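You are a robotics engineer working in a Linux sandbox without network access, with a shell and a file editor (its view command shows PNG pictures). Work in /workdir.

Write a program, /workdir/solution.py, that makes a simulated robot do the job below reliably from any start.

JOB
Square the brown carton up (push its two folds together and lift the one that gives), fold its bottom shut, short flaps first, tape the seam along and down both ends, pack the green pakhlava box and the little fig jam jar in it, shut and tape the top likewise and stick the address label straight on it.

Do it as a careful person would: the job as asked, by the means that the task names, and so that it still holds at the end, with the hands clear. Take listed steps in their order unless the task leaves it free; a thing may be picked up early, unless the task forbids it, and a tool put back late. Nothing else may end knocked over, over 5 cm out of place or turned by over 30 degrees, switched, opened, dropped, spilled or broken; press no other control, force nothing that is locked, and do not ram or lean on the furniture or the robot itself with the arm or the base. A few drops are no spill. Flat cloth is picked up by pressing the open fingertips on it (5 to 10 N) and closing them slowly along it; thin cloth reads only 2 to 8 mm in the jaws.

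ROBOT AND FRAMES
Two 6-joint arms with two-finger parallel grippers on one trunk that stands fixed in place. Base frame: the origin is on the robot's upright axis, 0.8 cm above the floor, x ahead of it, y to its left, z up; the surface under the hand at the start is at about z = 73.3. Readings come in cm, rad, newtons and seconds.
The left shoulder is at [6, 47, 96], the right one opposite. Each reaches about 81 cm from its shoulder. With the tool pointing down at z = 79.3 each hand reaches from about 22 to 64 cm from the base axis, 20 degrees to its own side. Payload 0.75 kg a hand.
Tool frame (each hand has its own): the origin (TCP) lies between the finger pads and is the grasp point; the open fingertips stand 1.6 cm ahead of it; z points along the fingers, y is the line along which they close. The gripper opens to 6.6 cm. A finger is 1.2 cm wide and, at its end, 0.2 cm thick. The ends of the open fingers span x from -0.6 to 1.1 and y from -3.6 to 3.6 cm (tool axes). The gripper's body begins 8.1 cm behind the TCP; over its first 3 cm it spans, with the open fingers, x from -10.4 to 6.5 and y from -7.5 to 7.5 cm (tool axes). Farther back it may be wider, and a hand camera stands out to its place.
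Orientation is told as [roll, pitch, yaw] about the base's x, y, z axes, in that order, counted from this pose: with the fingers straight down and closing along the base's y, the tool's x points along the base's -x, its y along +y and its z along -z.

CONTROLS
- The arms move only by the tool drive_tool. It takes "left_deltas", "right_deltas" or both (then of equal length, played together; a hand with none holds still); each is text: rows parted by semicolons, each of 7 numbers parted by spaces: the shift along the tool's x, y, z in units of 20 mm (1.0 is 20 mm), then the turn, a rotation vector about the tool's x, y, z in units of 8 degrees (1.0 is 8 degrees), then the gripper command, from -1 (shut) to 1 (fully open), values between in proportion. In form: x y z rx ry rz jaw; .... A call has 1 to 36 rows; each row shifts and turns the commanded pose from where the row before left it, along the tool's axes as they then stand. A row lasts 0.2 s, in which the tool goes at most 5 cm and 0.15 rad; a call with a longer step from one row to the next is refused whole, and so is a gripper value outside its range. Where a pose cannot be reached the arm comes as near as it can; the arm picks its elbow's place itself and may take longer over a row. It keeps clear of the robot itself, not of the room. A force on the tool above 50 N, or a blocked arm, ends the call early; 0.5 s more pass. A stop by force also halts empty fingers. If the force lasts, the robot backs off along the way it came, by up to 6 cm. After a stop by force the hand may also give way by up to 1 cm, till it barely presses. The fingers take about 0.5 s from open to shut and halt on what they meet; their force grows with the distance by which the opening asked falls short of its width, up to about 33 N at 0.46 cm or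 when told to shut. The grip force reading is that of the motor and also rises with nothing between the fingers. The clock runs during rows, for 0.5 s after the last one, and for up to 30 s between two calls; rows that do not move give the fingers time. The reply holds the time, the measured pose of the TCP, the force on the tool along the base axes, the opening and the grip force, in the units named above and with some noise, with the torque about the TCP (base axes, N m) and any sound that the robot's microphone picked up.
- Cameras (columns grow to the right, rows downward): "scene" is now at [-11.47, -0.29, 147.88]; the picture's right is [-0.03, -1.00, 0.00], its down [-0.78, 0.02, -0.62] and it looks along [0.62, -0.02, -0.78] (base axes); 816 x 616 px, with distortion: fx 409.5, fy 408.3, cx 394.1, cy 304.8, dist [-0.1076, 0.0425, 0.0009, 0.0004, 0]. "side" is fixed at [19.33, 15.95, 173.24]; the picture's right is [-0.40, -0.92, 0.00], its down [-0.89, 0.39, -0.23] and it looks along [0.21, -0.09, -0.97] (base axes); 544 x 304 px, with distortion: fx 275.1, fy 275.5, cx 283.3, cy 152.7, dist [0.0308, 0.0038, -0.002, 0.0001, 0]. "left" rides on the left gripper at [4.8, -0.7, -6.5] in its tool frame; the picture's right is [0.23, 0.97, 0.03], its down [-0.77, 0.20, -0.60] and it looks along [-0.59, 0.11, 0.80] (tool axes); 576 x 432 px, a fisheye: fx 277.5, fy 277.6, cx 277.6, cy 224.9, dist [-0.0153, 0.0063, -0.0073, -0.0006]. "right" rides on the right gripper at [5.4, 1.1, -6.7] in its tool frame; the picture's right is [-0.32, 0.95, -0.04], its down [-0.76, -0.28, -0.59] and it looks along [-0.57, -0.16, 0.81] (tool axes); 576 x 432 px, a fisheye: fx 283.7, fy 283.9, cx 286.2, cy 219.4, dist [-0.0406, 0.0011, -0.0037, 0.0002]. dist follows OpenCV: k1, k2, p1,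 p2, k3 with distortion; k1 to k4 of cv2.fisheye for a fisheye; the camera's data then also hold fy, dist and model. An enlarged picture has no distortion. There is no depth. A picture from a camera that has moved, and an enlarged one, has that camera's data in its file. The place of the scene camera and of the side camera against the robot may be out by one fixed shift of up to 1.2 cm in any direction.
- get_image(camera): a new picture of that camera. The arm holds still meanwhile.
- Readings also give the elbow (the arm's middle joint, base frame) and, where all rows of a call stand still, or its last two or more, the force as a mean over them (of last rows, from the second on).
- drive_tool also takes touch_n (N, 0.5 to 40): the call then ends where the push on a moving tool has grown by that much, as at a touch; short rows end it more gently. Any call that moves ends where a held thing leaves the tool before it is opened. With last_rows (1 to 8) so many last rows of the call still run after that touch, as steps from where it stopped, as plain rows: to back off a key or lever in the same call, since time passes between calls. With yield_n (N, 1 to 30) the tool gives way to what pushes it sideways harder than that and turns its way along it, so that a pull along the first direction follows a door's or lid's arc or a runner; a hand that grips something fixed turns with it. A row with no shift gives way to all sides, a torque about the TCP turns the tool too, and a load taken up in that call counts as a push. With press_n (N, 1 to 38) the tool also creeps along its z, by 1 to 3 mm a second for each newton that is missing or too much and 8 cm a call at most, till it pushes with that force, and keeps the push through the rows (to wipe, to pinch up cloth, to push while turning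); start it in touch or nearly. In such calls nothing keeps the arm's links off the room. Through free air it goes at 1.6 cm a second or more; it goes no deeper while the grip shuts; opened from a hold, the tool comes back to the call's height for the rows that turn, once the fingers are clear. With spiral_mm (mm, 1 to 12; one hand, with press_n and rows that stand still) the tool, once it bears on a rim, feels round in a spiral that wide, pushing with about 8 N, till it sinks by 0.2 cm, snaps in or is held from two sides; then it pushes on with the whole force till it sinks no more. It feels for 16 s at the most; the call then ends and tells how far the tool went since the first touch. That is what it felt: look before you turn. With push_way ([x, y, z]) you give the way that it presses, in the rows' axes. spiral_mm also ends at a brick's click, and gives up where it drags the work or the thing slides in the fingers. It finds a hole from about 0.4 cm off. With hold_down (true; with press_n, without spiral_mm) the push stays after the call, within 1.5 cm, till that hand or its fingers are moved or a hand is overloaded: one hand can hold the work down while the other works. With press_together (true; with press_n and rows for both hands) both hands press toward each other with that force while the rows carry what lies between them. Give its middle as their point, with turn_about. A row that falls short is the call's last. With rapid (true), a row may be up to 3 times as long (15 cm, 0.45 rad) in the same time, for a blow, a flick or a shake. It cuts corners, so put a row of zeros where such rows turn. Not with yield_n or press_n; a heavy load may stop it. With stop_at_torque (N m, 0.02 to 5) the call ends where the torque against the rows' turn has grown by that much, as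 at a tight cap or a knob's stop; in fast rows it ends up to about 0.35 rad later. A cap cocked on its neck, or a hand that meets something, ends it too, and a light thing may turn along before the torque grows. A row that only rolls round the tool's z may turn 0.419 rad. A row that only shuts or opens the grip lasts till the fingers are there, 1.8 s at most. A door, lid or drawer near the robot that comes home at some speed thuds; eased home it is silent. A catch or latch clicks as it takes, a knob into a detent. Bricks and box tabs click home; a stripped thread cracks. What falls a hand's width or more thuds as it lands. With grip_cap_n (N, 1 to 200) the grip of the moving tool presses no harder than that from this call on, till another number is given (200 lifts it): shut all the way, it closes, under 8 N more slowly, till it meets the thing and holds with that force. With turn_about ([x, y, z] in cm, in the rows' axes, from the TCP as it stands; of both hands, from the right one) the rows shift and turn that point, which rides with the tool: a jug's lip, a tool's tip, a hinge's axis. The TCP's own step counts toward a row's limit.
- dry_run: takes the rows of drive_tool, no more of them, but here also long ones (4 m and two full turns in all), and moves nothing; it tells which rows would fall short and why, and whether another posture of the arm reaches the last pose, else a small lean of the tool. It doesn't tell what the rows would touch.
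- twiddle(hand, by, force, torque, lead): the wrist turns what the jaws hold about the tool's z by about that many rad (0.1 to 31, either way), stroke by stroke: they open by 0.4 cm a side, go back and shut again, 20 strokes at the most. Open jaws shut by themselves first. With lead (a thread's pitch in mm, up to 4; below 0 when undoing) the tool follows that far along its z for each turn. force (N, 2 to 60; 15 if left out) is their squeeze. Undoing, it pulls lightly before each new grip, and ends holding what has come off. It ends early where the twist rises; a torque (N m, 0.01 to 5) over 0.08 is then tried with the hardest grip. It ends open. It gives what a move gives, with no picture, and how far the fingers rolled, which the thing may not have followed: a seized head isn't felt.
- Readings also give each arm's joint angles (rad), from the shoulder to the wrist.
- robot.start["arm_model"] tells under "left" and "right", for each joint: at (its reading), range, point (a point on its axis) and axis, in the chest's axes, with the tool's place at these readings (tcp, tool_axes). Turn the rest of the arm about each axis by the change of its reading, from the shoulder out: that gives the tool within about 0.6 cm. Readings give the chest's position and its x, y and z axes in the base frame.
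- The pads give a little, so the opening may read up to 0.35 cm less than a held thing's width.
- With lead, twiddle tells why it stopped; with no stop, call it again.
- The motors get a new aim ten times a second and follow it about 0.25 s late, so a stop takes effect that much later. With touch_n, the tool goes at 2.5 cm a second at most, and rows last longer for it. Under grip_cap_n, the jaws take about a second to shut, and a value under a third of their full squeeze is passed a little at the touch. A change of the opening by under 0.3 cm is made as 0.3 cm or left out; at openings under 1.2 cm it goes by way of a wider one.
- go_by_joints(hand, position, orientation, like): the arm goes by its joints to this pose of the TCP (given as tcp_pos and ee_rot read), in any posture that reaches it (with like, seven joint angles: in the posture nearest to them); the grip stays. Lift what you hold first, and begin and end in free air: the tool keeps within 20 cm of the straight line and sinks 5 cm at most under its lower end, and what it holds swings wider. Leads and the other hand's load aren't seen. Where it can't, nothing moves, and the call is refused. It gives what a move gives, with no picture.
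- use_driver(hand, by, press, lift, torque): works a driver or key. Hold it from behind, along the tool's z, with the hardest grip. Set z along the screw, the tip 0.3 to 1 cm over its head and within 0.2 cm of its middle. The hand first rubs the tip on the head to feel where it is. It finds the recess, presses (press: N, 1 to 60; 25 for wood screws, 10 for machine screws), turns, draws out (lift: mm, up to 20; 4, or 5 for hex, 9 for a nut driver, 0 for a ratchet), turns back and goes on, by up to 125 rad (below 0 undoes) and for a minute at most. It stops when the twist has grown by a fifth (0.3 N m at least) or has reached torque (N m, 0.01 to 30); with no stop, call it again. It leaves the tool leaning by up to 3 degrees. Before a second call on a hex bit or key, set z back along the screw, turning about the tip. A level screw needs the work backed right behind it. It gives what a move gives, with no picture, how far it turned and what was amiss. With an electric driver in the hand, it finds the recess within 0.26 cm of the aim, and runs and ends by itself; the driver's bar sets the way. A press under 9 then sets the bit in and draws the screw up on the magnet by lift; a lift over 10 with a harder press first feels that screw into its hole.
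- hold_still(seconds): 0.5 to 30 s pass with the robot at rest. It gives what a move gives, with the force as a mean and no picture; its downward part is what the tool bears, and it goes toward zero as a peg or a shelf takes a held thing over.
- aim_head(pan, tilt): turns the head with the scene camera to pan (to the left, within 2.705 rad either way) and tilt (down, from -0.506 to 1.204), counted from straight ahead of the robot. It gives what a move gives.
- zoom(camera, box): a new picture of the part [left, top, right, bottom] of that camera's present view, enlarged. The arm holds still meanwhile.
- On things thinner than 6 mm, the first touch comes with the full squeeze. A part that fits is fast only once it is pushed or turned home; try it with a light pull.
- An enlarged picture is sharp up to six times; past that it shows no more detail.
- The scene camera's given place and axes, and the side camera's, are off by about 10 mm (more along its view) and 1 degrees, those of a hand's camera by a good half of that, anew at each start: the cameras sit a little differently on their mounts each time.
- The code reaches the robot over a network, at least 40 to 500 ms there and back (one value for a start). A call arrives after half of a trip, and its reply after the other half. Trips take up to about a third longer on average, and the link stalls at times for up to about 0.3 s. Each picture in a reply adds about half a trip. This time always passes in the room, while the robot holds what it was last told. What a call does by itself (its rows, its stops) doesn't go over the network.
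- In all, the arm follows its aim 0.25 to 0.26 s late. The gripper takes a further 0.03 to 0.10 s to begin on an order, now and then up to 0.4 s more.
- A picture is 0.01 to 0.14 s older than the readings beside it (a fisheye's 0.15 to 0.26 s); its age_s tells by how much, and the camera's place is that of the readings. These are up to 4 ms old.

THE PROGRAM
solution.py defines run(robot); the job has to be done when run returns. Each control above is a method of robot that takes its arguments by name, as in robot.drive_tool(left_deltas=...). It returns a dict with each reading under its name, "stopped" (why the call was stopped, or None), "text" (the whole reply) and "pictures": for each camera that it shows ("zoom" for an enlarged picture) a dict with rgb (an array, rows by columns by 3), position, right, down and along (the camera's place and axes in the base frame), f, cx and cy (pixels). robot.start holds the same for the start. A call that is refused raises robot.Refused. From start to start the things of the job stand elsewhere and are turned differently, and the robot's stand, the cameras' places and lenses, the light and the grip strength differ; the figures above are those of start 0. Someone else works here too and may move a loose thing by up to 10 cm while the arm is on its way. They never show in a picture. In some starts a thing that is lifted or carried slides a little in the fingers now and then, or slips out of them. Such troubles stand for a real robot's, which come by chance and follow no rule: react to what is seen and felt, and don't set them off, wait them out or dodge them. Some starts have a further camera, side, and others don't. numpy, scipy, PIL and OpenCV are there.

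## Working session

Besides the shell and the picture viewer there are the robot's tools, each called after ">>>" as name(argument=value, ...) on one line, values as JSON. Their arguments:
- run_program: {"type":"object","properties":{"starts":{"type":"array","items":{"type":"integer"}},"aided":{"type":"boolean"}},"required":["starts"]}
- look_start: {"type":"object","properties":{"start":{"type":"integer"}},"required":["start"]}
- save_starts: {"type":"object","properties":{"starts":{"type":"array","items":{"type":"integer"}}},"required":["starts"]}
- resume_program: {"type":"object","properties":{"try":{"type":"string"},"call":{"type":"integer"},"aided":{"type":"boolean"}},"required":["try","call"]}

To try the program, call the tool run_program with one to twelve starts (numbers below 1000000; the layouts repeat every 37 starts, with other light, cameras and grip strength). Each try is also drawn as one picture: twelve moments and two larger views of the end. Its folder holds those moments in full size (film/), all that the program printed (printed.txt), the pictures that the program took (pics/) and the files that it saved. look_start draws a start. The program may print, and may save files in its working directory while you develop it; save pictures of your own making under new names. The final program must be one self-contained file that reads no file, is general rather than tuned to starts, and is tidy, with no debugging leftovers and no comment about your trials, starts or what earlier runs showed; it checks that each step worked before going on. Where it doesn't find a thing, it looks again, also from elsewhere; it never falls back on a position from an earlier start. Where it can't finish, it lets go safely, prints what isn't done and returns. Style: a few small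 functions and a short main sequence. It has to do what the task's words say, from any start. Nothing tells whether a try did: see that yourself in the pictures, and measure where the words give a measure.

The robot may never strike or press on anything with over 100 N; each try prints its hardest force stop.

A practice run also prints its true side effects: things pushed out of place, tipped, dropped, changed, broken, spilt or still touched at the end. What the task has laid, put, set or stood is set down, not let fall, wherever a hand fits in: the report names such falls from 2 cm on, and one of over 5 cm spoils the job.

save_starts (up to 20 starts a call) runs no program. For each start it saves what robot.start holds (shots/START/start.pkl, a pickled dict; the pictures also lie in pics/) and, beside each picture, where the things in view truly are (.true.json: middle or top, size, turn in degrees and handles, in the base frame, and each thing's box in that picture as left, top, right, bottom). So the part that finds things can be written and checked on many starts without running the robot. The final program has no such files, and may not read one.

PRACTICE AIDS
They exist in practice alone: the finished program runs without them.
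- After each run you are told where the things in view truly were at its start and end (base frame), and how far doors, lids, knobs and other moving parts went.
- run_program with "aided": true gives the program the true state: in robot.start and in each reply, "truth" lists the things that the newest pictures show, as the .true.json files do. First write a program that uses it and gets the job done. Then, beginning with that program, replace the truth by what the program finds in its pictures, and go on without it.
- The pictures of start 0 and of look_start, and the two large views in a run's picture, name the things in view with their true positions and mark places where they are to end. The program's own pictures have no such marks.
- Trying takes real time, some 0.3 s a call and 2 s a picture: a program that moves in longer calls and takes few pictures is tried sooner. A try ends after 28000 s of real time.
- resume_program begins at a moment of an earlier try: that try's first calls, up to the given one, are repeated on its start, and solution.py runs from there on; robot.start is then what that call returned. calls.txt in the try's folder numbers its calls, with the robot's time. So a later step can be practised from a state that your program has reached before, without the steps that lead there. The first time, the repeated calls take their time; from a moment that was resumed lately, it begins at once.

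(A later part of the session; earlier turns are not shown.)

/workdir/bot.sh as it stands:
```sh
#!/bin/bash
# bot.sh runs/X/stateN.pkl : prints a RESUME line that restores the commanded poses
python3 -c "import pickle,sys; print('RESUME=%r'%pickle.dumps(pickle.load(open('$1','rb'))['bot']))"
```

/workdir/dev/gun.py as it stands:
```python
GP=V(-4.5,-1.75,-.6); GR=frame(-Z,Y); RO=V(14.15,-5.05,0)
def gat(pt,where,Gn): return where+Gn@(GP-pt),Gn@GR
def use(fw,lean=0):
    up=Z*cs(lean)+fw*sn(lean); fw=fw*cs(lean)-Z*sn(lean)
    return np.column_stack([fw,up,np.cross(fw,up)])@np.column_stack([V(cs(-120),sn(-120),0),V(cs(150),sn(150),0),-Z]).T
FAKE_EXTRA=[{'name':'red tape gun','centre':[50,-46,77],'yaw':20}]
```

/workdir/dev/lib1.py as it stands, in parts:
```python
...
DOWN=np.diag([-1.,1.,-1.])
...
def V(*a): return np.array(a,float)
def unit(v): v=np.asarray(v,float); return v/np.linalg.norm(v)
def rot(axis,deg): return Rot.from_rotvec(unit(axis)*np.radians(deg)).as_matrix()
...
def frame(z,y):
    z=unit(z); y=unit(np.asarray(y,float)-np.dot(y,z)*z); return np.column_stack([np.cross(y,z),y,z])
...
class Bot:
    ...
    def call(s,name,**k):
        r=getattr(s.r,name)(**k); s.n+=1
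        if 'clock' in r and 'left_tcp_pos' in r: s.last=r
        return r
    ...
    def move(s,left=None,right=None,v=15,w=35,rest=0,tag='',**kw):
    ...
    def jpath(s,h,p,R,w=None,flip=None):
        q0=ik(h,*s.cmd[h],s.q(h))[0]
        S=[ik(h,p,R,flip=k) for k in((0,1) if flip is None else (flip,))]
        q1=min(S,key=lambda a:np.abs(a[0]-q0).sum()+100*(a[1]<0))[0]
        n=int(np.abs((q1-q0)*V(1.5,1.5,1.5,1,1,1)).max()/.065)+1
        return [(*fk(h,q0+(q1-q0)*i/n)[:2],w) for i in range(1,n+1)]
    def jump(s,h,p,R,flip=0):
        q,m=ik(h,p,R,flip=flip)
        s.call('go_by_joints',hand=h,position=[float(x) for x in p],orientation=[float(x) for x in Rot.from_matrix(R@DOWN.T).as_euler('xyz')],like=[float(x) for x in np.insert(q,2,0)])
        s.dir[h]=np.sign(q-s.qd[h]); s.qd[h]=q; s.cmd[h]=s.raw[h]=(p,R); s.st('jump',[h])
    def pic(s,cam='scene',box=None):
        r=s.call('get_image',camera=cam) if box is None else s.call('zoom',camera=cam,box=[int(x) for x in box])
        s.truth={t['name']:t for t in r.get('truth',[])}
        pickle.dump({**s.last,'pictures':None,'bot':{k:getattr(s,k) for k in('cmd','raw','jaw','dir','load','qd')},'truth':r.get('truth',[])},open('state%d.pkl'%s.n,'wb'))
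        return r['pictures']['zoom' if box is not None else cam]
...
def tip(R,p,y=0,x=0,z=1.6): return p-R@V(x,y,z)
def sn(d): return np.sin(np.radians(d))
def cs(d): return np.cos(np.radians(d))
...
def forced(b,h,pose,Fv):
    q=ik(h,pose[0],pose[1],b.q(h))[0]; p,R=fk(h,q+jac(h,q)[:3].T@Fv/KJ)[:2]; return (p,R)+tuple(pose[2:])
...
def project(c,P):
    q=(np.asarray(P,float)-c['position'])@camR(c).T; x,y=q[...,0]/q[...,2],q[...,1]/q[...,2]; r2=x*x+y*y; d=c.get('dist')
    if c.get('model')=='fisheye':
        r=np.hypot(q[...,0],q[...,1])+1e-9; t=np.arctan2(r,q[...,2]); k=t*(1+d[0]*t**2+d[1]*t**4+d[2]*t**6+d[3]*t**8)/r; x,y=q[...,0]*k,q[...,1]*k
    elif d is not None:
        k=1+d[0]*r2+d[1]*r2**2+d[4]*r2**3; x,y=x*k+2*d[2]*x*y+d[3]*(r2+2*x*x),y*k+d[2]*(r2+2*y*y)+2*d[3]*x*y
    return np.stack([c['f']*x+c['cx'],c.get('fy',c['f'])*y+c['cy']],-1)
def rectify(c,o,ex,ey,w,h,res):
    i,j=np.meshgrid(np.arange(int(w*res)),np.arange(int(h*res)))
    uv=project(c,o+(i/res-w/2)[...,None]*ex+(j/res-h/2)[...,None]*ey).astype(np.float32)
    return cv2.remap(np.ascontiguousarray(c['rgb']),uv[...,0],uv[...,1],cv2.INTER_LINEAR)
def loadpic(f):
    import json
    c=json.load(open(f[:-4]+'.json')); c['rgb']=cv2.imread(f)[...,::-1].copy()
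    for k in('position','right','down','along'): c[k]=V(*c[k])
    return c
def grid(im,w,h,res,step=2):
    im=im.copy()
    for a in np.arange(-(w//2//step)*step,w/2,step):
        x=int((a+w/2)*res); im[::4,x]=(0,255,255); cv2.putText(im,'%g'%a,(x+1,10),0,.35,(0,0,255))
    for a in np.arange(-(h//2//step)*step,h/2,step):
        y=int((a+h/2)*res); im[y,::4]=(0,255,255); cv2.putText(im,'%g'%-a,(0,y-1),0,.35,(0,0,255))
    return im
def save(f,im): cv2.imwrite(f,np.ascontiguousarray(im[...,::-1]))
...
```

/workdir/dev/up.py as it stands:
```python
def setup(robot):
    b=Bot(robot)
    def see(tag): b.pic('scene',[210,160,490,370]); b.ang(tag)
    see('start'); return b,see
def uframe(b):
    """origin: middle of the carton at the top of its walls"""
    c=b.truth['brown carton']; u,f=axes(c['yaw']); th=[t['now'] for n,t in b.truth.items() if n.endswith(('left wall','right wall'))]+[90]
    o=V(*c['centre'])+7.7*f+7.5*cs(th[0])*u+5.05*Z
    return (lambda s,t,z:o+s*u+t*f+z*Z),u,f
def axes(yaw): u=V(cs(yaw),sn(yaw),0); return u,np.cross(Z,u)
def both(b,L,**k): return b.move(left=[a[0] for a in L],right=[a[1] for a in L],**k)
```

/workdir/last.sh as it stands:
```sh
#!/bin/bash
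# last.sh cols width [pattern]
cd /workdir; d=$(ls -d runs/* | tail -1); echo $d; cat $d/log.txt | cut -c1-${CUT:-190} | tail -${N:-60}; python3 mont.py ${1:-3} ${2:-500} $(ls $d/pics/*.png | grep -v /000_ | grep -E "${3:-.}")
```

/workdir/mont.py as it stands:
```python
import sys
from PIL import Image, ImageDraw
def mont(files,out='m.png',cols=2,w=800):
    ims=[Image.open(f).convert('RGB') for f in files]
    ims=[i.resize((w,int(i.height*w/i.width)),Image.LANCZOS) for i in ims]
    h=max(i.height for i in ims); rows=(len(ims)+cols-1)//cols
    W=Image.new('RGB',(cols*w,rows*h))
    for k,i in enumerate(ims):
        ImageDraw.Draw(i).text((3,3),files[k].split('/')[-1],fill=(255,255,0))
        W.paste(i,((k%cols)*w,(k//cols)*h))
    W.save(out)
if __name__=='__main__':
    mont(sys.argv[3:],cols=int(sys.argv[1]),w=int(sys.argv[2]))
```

View /workdir/m.png

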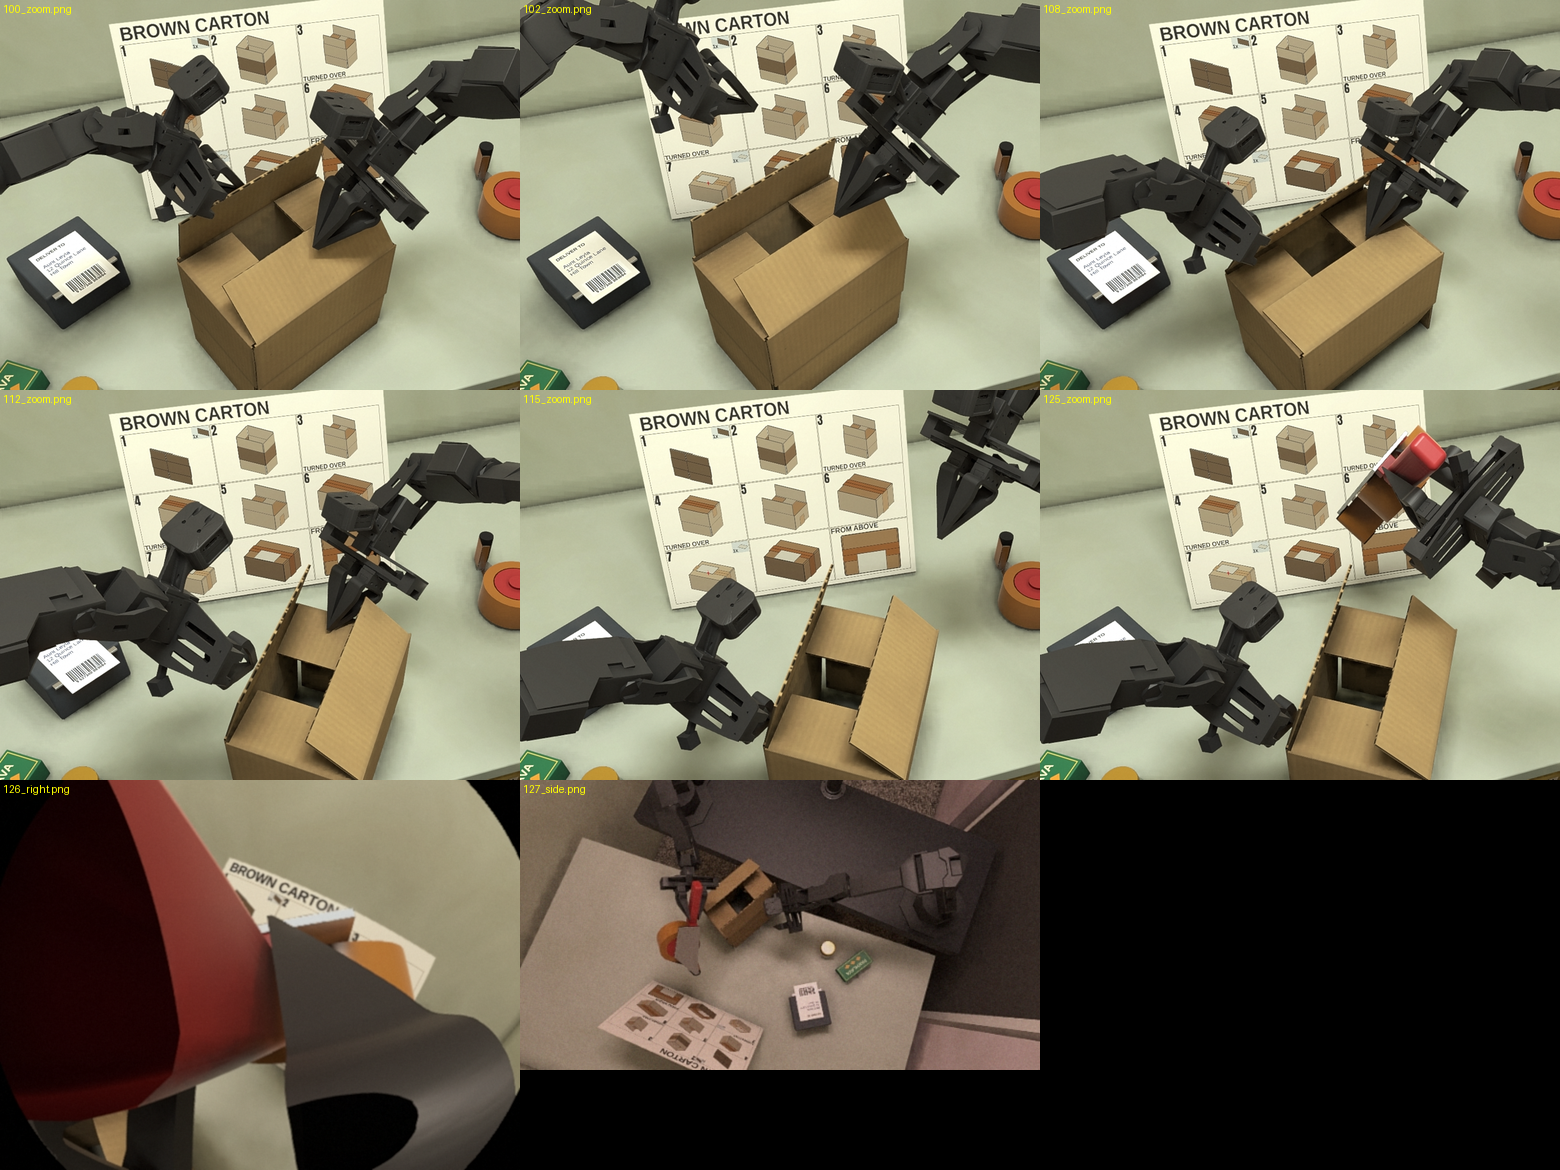

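View /workdir/start0/pics/000_scene.png

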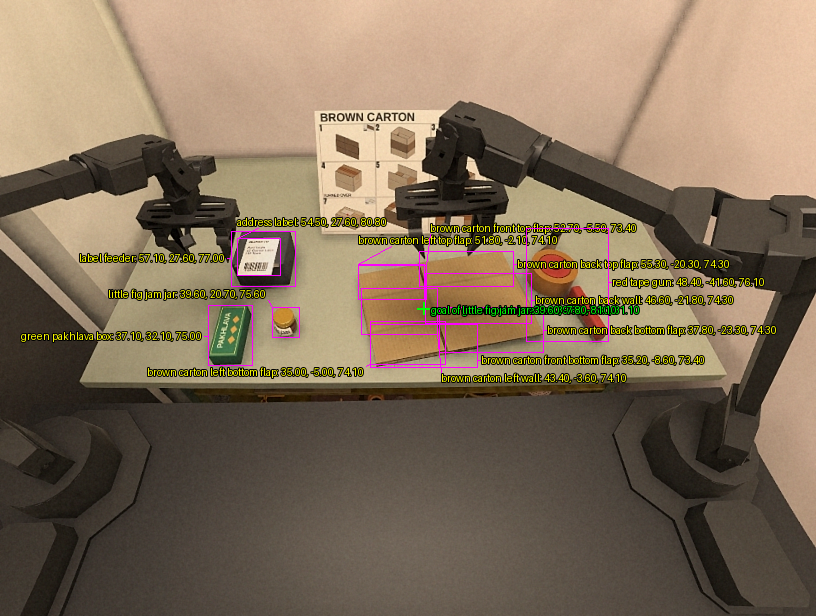

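```bash
cd /workdir && cat > dev/e15.py <<'E'
def run(robot):
    b,see=setup(robot)
    def pose(k,s,t,z,e=50,w=0):
        R=frame(k*u*cs(e)-Z*sn(e),k*f); return tip(R,P(s,t,z)),R,w
    def lf(phi,r=5.8,n=3,gap=0):
        return [forced(b,h,pose(k,0,k*(7.9+gap-r*sn(phi)),.3+r*cs(phi),50),n*(-k*f*cs(phi)-Z*sn(phi))) for h,k in(('left',1),('right',-1))]
    b.move(left=(b.cmd['left'][0]+9*Z+2*X,),right=(b.cmd['right'][0]+6*Z,)); see('free'); P,u,f=uframe(b)
    b.jump('left',*pose(1,0,10.5,13,50)[:2]); b.jump('right',*pose(-1,0,-8,11,50)[:2])
    both(b,[(lf(10,n=0,gap=2)[0],lf(45,n=0,gap=1)[1])],v=8); see('ready')
    for a,c in((30,55),(55,65),(75,75),(90,90)):
        both(b,[(lf(a)[0],lf(c)[1])],v=4); see('at %d'%a)
    both(b,[lf(90,n=7)],v=4)
    b.call('hold_still',seconds=8); see('held'); P,u,f=uframe(b)
    both(b,[(pose(1,-2,3,8),pose(-1,2,-3,8))]); see('up')
E
cat dev/lib1.py dev/up.py dev/gun.py dev/e15.py > solution.py; python3 dev/fake.py 3 runs/027_start3/state12.pkl
```

```text
fake ok
```

>>> resume_program(try="027_start3", call=74, aided=true)

```text
start 3: the program ran to its end; ended at 151 s after 20 calls; force stops 0; side effects: none; picture: runs/031_start3/film.png
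truly, at the start (base frame, cm): brown carton middle [39.1, -11.7, 74.3], turned -72.0 degrees; green pakhlava box middle [34.1, 31.5, 75.9], turned -30.0 degrees; brown carton inside top [34.8, -13.1, 82.0], turned -72.0 degrees; little fig jam jar middle [32.5, 20.8, 76.7], turned -97.0 degrees; address label middle [51.8, 21.5, 81.7], turned -56.0 degrees; brown carton left bottom flap middle [29.9, -10.9, 75.0], turned to 0.0 degrees (shut 90.0, open 0.0); brown carton left wall middle [38.0, -8.4, 75.0], turned to 2.0 degrees (shut 90.0, open 0.0); brown carton front bottom flap middle [30.6, -14.4, 74.3], turned to 0.0 degrees (shut 90.0, open 0.0); brown carton left top flap middle [46.1, -5.8, 75.0], turned to 0.0 degrees (shut 90.0, open 0.0); brown carton front top flap middle [47.5, -9.0, 74.3], turned to 0.0 degrees (shut 90.0, open 0.0); brown carton back bottom flap middle [35.2, -28.7, 75.2], turned to 0.0 degrees (shut 90.0, open 0.0); brown carton back wall middle [43.6, -26.0, 75.2], turned to 178.0 degrees (shut 90.0, open 0.0); label feeder middle [54.0, 22.9, 77.9], turned -56.0 degrees; brown carton back top flap middle [52.1, -23.3, 75.2], turned to 0.0 degrees (shut 90.0, open 0.0)
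truly, at the end (base frame, cm): brown carton middle [31.3, -12.2, 86.8], turned -48.0 degrees; green pakhlava box middle [34.1, 31.5, 75.9], turned -30.0 degrees; brown carton inside top [37.0, -7.0, 91.3], turned -48.0 degrees; little fig jam jar middle [32.5, 20.8, 76.7], turned -97.0 degrees; address label middle [51.8, 21.5, 81.7], turned -56.0 degrees; brown carton back bottom flap middle [41.8, -3.5, 95.2], turned to 28.3 degrees (shut 90.0, open 0.0); brown carton front bottom flap middle [33.6, -10.1, 94.2], turned to 52.7 degrees (shut 90.0, open 0.0); brown carton right bottom flap middle [42.3, -12.6, 91.6], turned to 88.2 degrees (shut 90.0, open 0.0); brown carton left bottom flap middle [32.1, -1.9, 91.6], turned to 88.8 degrees (shut 90.0, open 0.0); brown carton back wall middle [43.1, -2.3, 86.8], turned to 92.6 degrees (shut 90.0, open 0.0); brown carton right wall middle [44.7, -15.5, 86.8], turned to 87.4 degrees (shut 90.0, open 0.0); brown carton left wall middle [29.7, 1.0, 86.8], turned to 87.4 degrees (shut 90.0, open 0.0); brown carton back top flap middle [43.1, -2.3, 77.9], turned to -0.8 degrees (shut 90.0, open 0.0); brown carton front top flap middle [31.4, -12.1, 77.9], turned to 1.8 degrees (shut 90.0, open 0.0); brown carton left top flap middle [29.7, 1.0, 78.3], turned to 0.0 degrees (shut 90.0, open 0.0); label feeder middle [54.0, 22.9, 77.9], turned -56.0 degrees
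truly, parts that move: brown carton left bottom flap turns from 90 (shut) to 0 (open) degrees: 0 at the start, 0 to 90 on the way, 88.8 at the end; brown carton left wall turns from 90 (shut) to 0 (open) degrees: 2 at the start, 2 to 87.5 on the way, 87.4 at the end; brown carton front bottom flap turns from 90 (shut) to 0 (open) degrees: 0 at the start, 0 to 90.3 on the way, 52.7 at the end; brown carton left top flap turns from 90 (shut) to 0 (open) degrees: 0 at the start, 0 to 0 on the way, 0 at the end; brown carton front top flap turns from 90 (shut) to 0 (open) degrees: 0 at the start, 0 to 9.8 on the way, 1.8 at the end; brown carton back bottom flap turns from 90 (shut) to 0 (open) degrees: 0 at the start, 0 to 51.5 on the way, 28.3 at the end; brown carton back wall turns from 90 (shut) to 0 (open) degrees: 178 at the start, 92.5 to 178 on the way, 92.6 at the end; brown carton back top flap turns from 90 (shut) to 0 (open) degrees: 0 at the start, -1.2 to 0 on the way, -0.8 at the end
```

```bash
cd /workdir && N=60 CUT=150 ./last.sh 3 480
```

```text
runs/031_start3
  1 TRUTH start 32.3,-11.0,86.8 -59.0 86 bb=12 bf=45 bl=88 br=87 tb=-1 tf=2 wb=92 wl=87 wr=87
2  l p 46.5,-2.9,109.0 e 0.1,0.1,1.7 F -10,11,-5 w 0.0
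2  r p 33.9,-10.8,106.0 e -0.4,-0.1,1.3 F 1,1,-4 w 0.0
  3 TRUTH free 33.1,-10.5,86.8 -59.0 90 bb=12 bf=45 bl=88 br=87 tb=0 tf=1 wb=92 wl=87
4 jump l p 48.5,-0.4,105.6 e 0.2,0.1,-0.5 F 0,1,2 w 0.0
5 jump r p 33.4,-12.0,103.4 e -0.1,-0.2,-0.7 F -7,-6,-2 w 0.0
6  l p 47.0,-1.3,98.9 e 0.1,0.1,-0.2 F 4,-4,2 w 0.0
6  r p 36.4,-10.1,97.5 e 0.1,0.1,0.1 F -7,-5,-1 w 0.0
  7 TRUTH ready 33.1,-10.5,86.8 -59.0 90 bb=12 bf=45 bl=88 br=87 tb=0 tf=1 wb=92 wl=87
8  l p 43.6,-3.2,98.5 e 1.3,0.9,0.5 F 12,-9,3 w 0.0
8  r p 37.9,-9.3,96.6 e -0.1,0.1,0.2 F -7,-5,1 w 0.0
  9 TRUTH at 30 32.3,-11.0,86.8 -59.0 88 bb=25 bf=64 bl=89 br=88 tb=0 tf=5 wb=92 wl=87
10  l p 43.0,-3.7,97.3 e 1.9,1.0,1.3 F 3,3,9 w 0.0
10  r p 38.3,-9.1,95.7 e -0.0,0.0,0.2 F -9,-7,3 w 0.0
  11 TRUTH at 55 32.1,-11.1,86.7 -59.0 90 bb=34 bf=71 bl=89 br=88 tb=0 tf=9 wb=92 wl=87
12  l p 43.3,-3.7,96.2 e 2.5,1.0,2.1 F 7,-2,13 w 0.0
12  r p 38.6,-8.9,94.8 e 0.1,0.1,0.3 F -8,-6,3 w 0.0
  13 TRUTH at 75 32.1,-11.1,86.7 -59.0 90 bb=42 bf=79 bl=89 br=88 tb=0 tf=9 wb=92 wl=87 wr=87
14  l p 43.5,-3.7,95.2 e 2.6,1.0,2.6 F 5,-0,16 w 0.0
14  r p 38.7,-8.9,93.5 e 0.1,0.0,0.6 F 1,-1,10 w 0.0
  15 TRUTH at 90 32.1,-11.1,86.7 -59.0 90 bb=51 bf=90 bl=89 br=89 tb=-1 tf=9 wb=92 wl=87 wr=87
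16  l p 43.8,-3.2,94.9 e 3.0,1.1,3.4 F 5,4,17 w 0.0
16  r p 38.7,-8.9,93.5 e 0.2,0.2,1.1 F -1,-2,16 w 0.0
  18 TRUTH held 32.1,-11.1,86.7 -59.0 90 bb=51 bf=90 bl=90 br=90 tb=-1 tf=9 wb=92 wl=87 wr=87
19  l p 39.7,-3.4,101.0 e -0.2,-0.1,0.0 F 1,-1,-5 w 0.0
19  r p 37.9,-11.5,100.9 e 0.0,0.1,-0.0 F 3,2,-4 w 0.0
  20 TRUTH up 31.3,-12.2,86.8 -48.0 90 bb=28 bf=52 bl=88 br=88 tb=0 tf=1 wb=92 wl=87 wr=87
```

View /workdir/m.png

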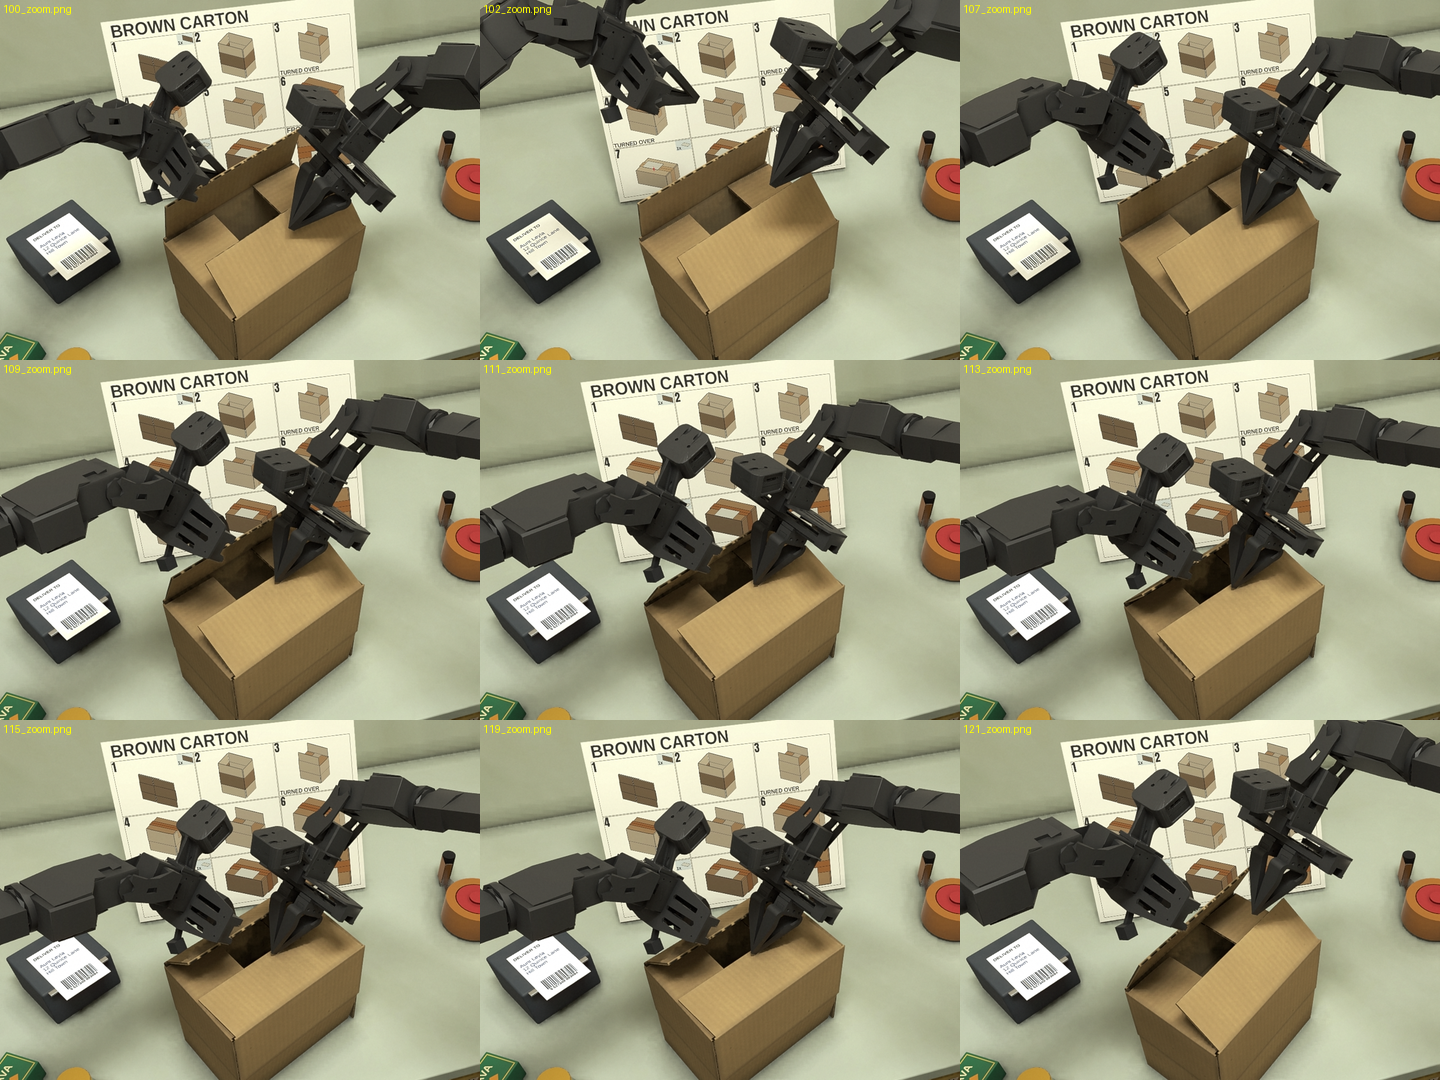

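```bash
cd /workdir
tail -3 runs/031_start3/calls.txt | cut -c1-100
cat > dev/e16.py <<'E'
def run(robot):
    b,see=setup(robot); P,u,f=uframe(b)
    def pose(k,s,t,z,e=50,w=0):
        R=frame(k*u*cs(e)-Z*sn(e),k*f); return tip(R,P(s,t,z)),R,w
    def lf(phi,r=5.8,gap=0): return [pose(k,0,k*(7.9+gap-r*sn(phi)),.6+r*cs(phi),50) for k in(1,-1)]
    both(b,[(lf(28,gap=1)[0],lf(50,gap=1)[1])],v=8)
    bias={'left':-1.5*f,'right':.5*f}
    for a,c in((40,65),(50,72),(60,78),(70,82),(80,86),(90,90),(90,90)):
        T={'left':lf(a)[0],'right':lf(c)[1]}
        b.move(**{h:(T[h][0]+bias[h],)+T[h][1:] for h in T},v=4)
        for h in T: bias[h]=bias[h]+T[h][0]-b.pose(h)[0]
        if a==60: see('60')
    b.call('hold_still',seconds=8); see('held'); P,u,f=uframe(b)
    both(b,[(pose(1,0,3.5,4),pose(-1,0,-3.5,4)),(pose(1,-2,3,8),pose(-1,4,-3,9))],v=6); see('up'); P,u,f=uframe(b)
    b.move(left=[pose(1,-8,0,8,55,6)],right=pose(-1,14,-5,12,50))
    b.move(left=[forced(b,'left',pose(1,-8,0,.6,55,6),-14*Z)],v=6); see('held')
    p,R=gat(V(0,0,0),V(51.8,-50,77.1),rot(Z,33))
    b.jump('right',p+22*Z,R); b.move(right=[(p+8*Z,R,6)]); b.move(right=(p,R,6),v=6); b.move(right=(None,None,0),rest=4); b.load['right']=.5; b.move(right=(p+25*Z,),v=12)
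    b.move(right=b.jpath('right',*gat(RO,P(17,0,2),use(-u))),v=24,w=40); see('gun'); b.pic('left'); b.pic('side')
E
cat dev/lib1.py dev/up.py dev/gun.py dev/e16.py > solution.py; ./bot.sh runs/031_start3/state20.pkl >> solution.py; python3 dev/fake.py 3 runs/031_start3/state20.pkl
```

```text
92 149.2 s zoom
93 150.7 s drive_tool
94 150.8 s zoom
fake ok
```

>>> resume_program(try="031_start3", call=93, aided=true)

```text
start 3: the program ran to its end; ended at 197 s after 27 calls; force stops 0; side effects: pc carton back bottom is still touched; pc carton front bottom is still touched; pc gun is still touched; picture: runs/032_start3/film.png
truly, at the start (base frame, cm): brown carton middle [39.1, -11.7, 74.3], turned -72.0 degrees; green pakhlava box middle [34.1, 31.5, 75.9], turned -30.0 degrees; brown carton inside top [34.8, -13.1, 82.0], turned -72.0 degrees; little fig jam jar middle [32.5, 20.8, 76.7], turned -97.0 degrees; address label middle [51.8, 21.5, 81.7], turned -56.0 degrees; brown carton left bottom flap middle [29.9, -10.9, 75.0], turned to 0.0 degrees (shut 90.0, open 0.0); brown carton left wall middle [38.0, -8.4, 75.0], turned to 2.0 degrees (shut 90.0, open 0.0); brown carton front bottom flap middle [30.6, -14.4, 74.3], turned to 0.0 degrees (shut 90.0, open 0.0); brown carton left top flap middle [46.1, -5.8, 75.0], turned to 0.0 degrees (shut 90.0, open 0.0); brown carton front top flap middle [47.5, -9.0, 74.3], turned to 0.0 degrees (shut 90.0, open 0.0); brown carton back bottom flap middle [35.2, -28.7, 75.2], turned to 0.0 degrees (shut 90.0, open 0.0); brown carton back wall middle [43.6, -26.0, 75.2], turned to 178.0 degrees (shut 90.0, open 0.0); label feeder middle [54.0, 22.9, 77.9], turned -56.0 degrees; brown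 carton back top flap middle [52.1, -23.3, 75.2], turned to 0.0 degrees (shut 90.0, open 0.0)
truly, at the end (base frame, cm): brown carton middle [31.2, -12.3, 86.8], turned -47.0 degrees; green pakhlava box middle [34.1, 31.5, 75.9], turned -30.0 degrees; brown carton inside top [36.9, -7.1, 91.3], turned -47.0 degrees; little fig jam jar middle [32.5, 20.8, 76.7], turned -97.0 degrees; address label middle [51.8, 21.5, 81.7], turned -56.0 degrees; brown carton left bottom flap middle [32.0, -2.0, 91.5], turned to 90.0 degrees (shut 90.0, open 0.0); brown carton left wall middle [29.5, 1.0, 86.8], turned to 87.8 degrees (shut 90.0, open 0.0); red tape gun middle [50.1, -15.7, 106.9], turned 11.0 degrees; brown carton front bottom flap middle [34.0, -9.7, 91.9], turned to 88.9 degrees (shut 90.0, open 0.0); brown carton back bottom flap middle [40.1, -4.9, 91.8], turned to 90.3 degrees (shut 90.0, open 0.0); brown carton back wall middle [42.9, -2.3, 86.8], turned to 92.2 degrees (shut 90.0, open 0.0); brown carton left top flap middle [29.5, 1.0, 78.3], turned to 0.0 degrees (shut 90.0, open 0.0); brown carton right bottom flap middle [42.1, -12.6, 91.5], turned to 90.0 degrees (shut 90.0, open 0.0); brown carton front top flap middle [31.3, -12.2, 77.9], turned to 2.6 degrees (shut 90.0, open 0.0); brown carton back top flap middle [42.9, -2.3, 77.9], turned to -0.3 degrees (shut 90.0, open 0.0); brown carton right wall middle [44.6, -15.5, 86.8], turned to 87.8 degrees (shut 90.0, open 0.0)
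truly, parts that move: brown carton left bottom flap turns from 90 (shut) to 0 (open) degrees: 0 at the start, 0 to 90 on the way, 90 at the end; brown carton left wall turns from 90 (shut) to 0 (open) degrees: 2 at the start, 2 to 88.1 on the way, 87.8 at the end; brown carton front bottom flap turns from 90 (shut) to 0 (open) degrees: 0 at the start, 0 to 90.3 on the way, 88.9 at the end; brown carton left top flap turns from 90 (shut) to 0 (open) degrees: 0 at the start, 0 to 0 on the way, 0 at the end; brown carton front top flap turns from 90 (shut) to 0 (open) degrees: 0 at the start, 0 to 9.8 on the way, 2.6 at the end; brown carton back bottom flap turns from 90 (shut) to 0 (open) degrees: 0 at the start, 0 to 90.3 on the way, 90.3 at the end; brown carton back wall turns from 90 (shut) to 0 (open) degrees: 178 at the start, 91.9 to 178 on the way, 92.2 at the end; brown carton back top flap turns from 90 (shut) to 0 (open) degrees: 0 at the start, -1.8 to 0 on the way, -0.3 at the end
```

```bash
cd /workdir && N=60 CUT=120 ./last.sh 4 400
```

```text
runs/032_start3
  1 TRUTH start 31.3,-12.2,86.8 -48.0 90 bb=28 bf=52 bl=88 br=88 tb=0 tf=1 wb=92 wl=87 wr=87
2  l p 41.2,-2.4,98.9 e 0.1,0.0,0.1 F 1,-0,2 w 0.0
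2  r p 34.6,-11.1,97.6 e -0.0,-0.0,0.2 F 1,1,2 w 0.0
3  l p 39.6,-4.1,98.3 e 1.1,0.6,0.2 F -5,11,1 w 0.0
3  r p 36.3,-9.6,96.3 e -0.0,-0.1,0.2 F -9,-6,1 w 0.0
4  l p 39.2,-4.2,97.7 e 1.2,0.6,0.5 F 4,-0,6 w 0.0
4  r p 36.3,-9.6,95.6 e 0.1,-0.0,0.3 F 1,0,5 w 0.0
5  l p 38.7,-4.7,97.0 e 1.2,0.6,0.9 F 3,0,8 w 0.0
5  r p 36.3,-9.5,95.0 e 0.1,0.0,0.4 F 2,1,5 w 0.0
  6 TRUTH 60 30.8,-12.7,86.8 -48.0 90 bb=54 bf=76 bl=89 br=88 tb=-1 tf=6 wb=92 wl=87
7  l p 38.6,-4.9,95.7 e 1.4,0.5,1.0 F 4,-1,9 w 0.0
7  r p 36.4,-9.5,94.4 e 0.1,-0.0,0.4 F 2,0,6 w 0.0
8  l p 38.3,-5.1,94.9 e 1.5,0.5,1.2 F 4,-2,8 w 0.0
8  r p 36.4,-9.5,94.1 e 0.1,-0.0,0.4 F 3,0,7 w 0.0
9  l p 38.2,-5.2,94.0 e 1.6,0.4,1.5 F 6,-2,11 w 0.0
9  r p 36.4,-9.5,93.6 e 0.1,-0.0,0.3 F 2,-1,5 w 0.0
10  l p 38.2,-5.2,93.9 e 1.7,0.3,1.7 F 3,-1,14 w 0.0
10  r p 36.4,-9.5,93.6 e 0.2,-0.0,0.3 F 2,-1,6 w 0.0
  12 TRUTH held 30.7,-12.7,86.8 -48.0 90 bb=90 bf=88 bl=90 br=90 tb=-1 tf=7 wb=92 wl=87 wr=87
13  l p 36.9,-3.5,100.9 e 0.0,0.0,-0.2 F 6,-11,1 w 0.0
13  r p 37.8,-13.5,102.2 e 0.0,0.1,0.1 F -9,-5,-3 w 0.0
  14 TRUTH up 31.2,-12.3,86.8 -48.0 90 bb=52 bf=52 bl=88 br=88 tb=0 tf=2 wb=91 wl=88
15  l p 31.0,-0.8,100.9 e -0.1,-0.1,-0.2 F 4,-10,0 w 6.02
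15  r p 43.5,-21.9,105.2 e 0.1,-0.1,0.1 F -11,-3,-4 w 0.0
16  l p 30.7,-0.4,94.0 e 0.1,-1.0,2.9 F -4,4,31 w 5.95
  17 TRUTH held 31.2,-12.3,86.8 -48.0 90 bb=90 bf=88 bl=90 br=90 tb=0 tf=2 wb=92 wl=88 wr=88
18 jump r p 49.0,-53.8,97.2 e -0.0,0.1,-1.3 F 11,-2,1 w 0.0
19  r p 49.1,-53.9,84.5 e 0.1,0.0,0.0 F 1,0,3 w 5.99
20  r p 49.1,-54.0,76.5 e 0.1,-0.1,0.0 F 2,-1,3 w 5.99
21  r p 49.1,-54.0,76.5 e 0.1,-0.1,-0.0 F 1,1,3 w 2.2
22  r p 49.0,-54.1,101.3 e 0.0,-0.2,-0.2 F 3,-1,-9 w 2.17
23  r p 54.9,-26.9,104.5 e 0.0,0.0,-0.6 F 11,4,-4 w 2.17
24  r p 44.7,-14.6,111.1 e 0.1,0.1,-0.6 F 9,7,-6 w 2.17
  25 TRUTH gun 31.2,-12.3,86.8 -47.0 90 bb=90 bf=88 bl=90 br=90 tb=0 tf=2 wb=92 wl=87 wr=87
```

View /workdir/m.png

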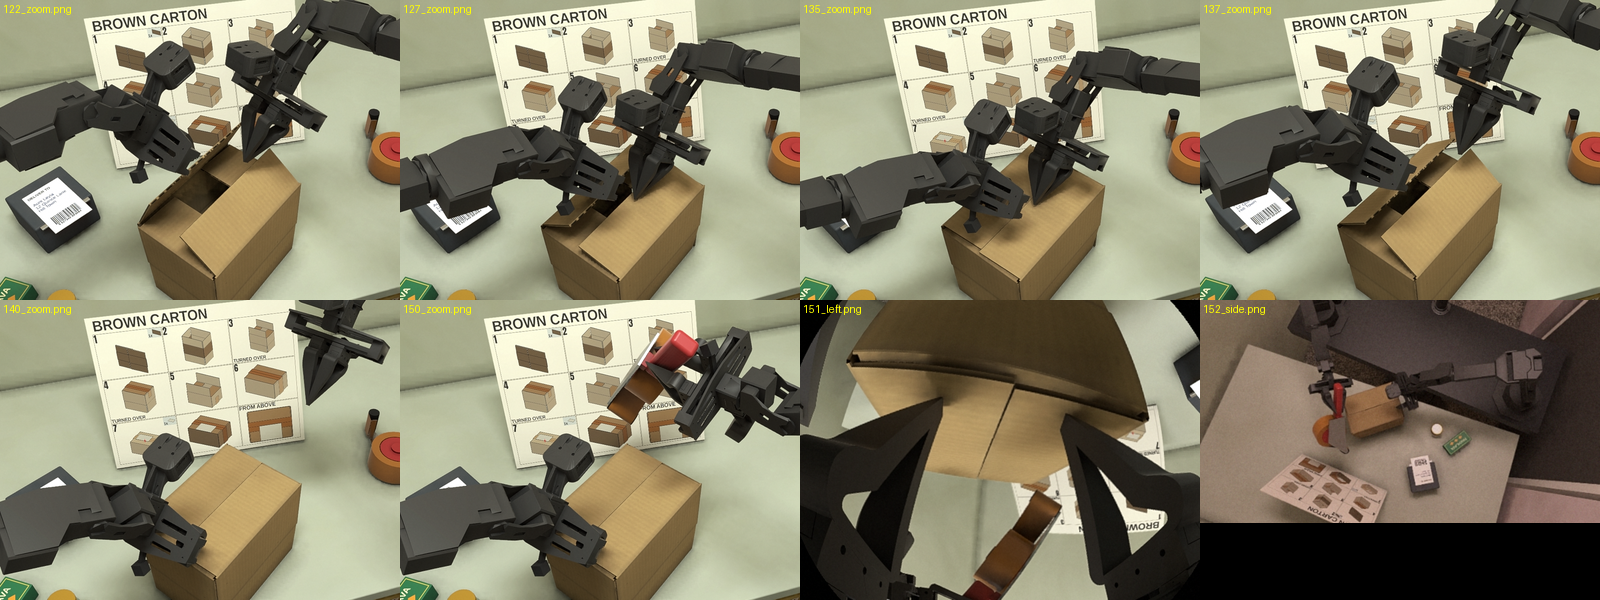

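```bash
cd /workdir
tail -5 runs/032_start3/calls.txt; cat > dev/vw.py <<'E'
import sys,os; os.chdir('/tmp'); exec(open('/workdir/dev/lib1.py').read()); os.chdir('/workdir')
def virt(c,target,fov,W=480,H=400,up=Z):
    """upright pinhole view from camera c toward target; fov = width in cm at the target"""
    d=target-c['position']; a=unit(d); r=unit(np.cross(a,up)); dn=np.cross(a,r)
    im=rectify(c,target,r,dn,fov,fov*H/W,W/fov)
    return dict(rgb=im,position=c['position'],right=r,down=dn,along=a,f=W/fov*np.linalg.norm(d),cx=W/2,cy=H/2)
def line(c,Ps,col=(0,255,0)):
    cv2.polylines(c['rgb'],[np.int32(project(c,np.array(Ps))*8)],False,col,1,cv2.LINE_AA,3)
def state(f):
    s=pickle.load(open(f,'rb')); s['T']={t['name']:t for t in s['truth']}
    s['pose']={h:(V(*s[h+'_tcp_pos']),Rot.from_euler('xyz',s[h+'_ee_rot']).as_matrix()@DOWN) for h in('left','right')}; return s
E
python3 - <<'E'
exec(open('dev/vw.py').read()); exec(open('dev/gun.py').read())
s=state('runs/032_start3/state25.pkl'); print(s['T']['red tape gun']); print(s['T']['brown carton'])
c=loadpic('runs/032_start3/pics/151_left.png'); p,R=s['pose']['right']; G=R@GR.T; W=lambda q:p+G@(q-GP)
print(W(V(0,0,0)),W(RO))
v=virt(c,W(RO)+5*Z,50,700,700); line(v,[W(RO+2.6*Z),W(RO-2.6*Z)]); line(v,[W(V(-15,-1.75,-.6)),W(V(-2.5,-1.75,-.6))]); save('m.png',v['rgb'])
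E
```

```text
116 192.5 s drive_tool
117 196.7 s drive_tool
118 196.7 s zoom
119 196.8 s get_image
120 196.9 s get_image
{'name': 'red tape gun', 'centre': [50.1, -15.7, 106.9], 'size': [30.7, 12.5, 5.8], 'yaw': 11.0, 'tilt': 121, 'foot_top_z': [91.4, 122.4], 'handles': [[42.8, -15.8, 113.0]]}
{'name': 'brown carton', 'centre': [31.2, -12.3, 86.8], 'size': [22.0, 10.1, 0.4], 'yaw': -47.0, 'tilt': 90, 'foot_top_z': [81.8, 91.9]}
[ 46.7  -17.82 108.02] [ 48.16 -19.76  93.19]
```

View /workdir/m.png

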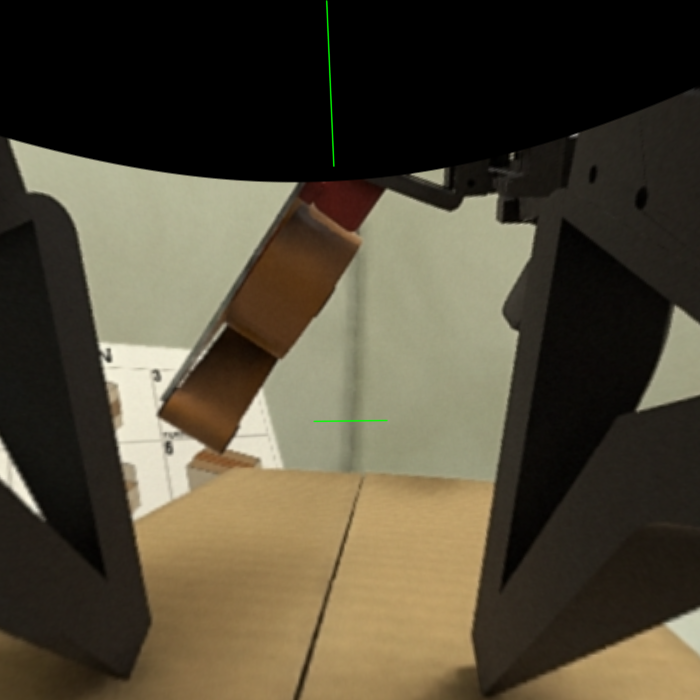

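```bash
cd /workdir
python3 - <<'E'
exec(open('dev/vw.py').read()); import json,glob
ims=[]
for n in (0,15,16):
  for cam in('scene','side'):
    f=f'shots/{n}/pics/000_{cam}.png'
    if not os.path.exists(f): continue
    T=[t for g in glob.glob(f'shots/{n}/pics/*.true.json') for t in json.load(open(g))['things'] if t['name']=='red tape gun']
    t=T[0]; G=rot(Z,t['yaw']); 
    if cam=='scene': print(n,t['size'],G.T@(V(*t['handles'][0])-t['centre']))
    c=loadpic(f); im=rectify(c,V(*t['centre'])-2.7*Z,G[:,0],-G[:,1],40,22,13); ims.append(grid(im,40,22,13))
while len(ims)%3: ims.append(ims[0]*0)
save('m.png',np.vstack([np.hstack(ims[i:i+3]) for i in range(0,len(ims),3)]))
E
```

```text
0 [30.7, 12.5, 5.8] [-9.31 -1.76  0.  ]
15 [30.7, 12.5, 5.8] [-9.33 -1.87  0.  ]
16 [30.7, 12.5, 5.8] [-9.41 -1.79  0.  ]
```

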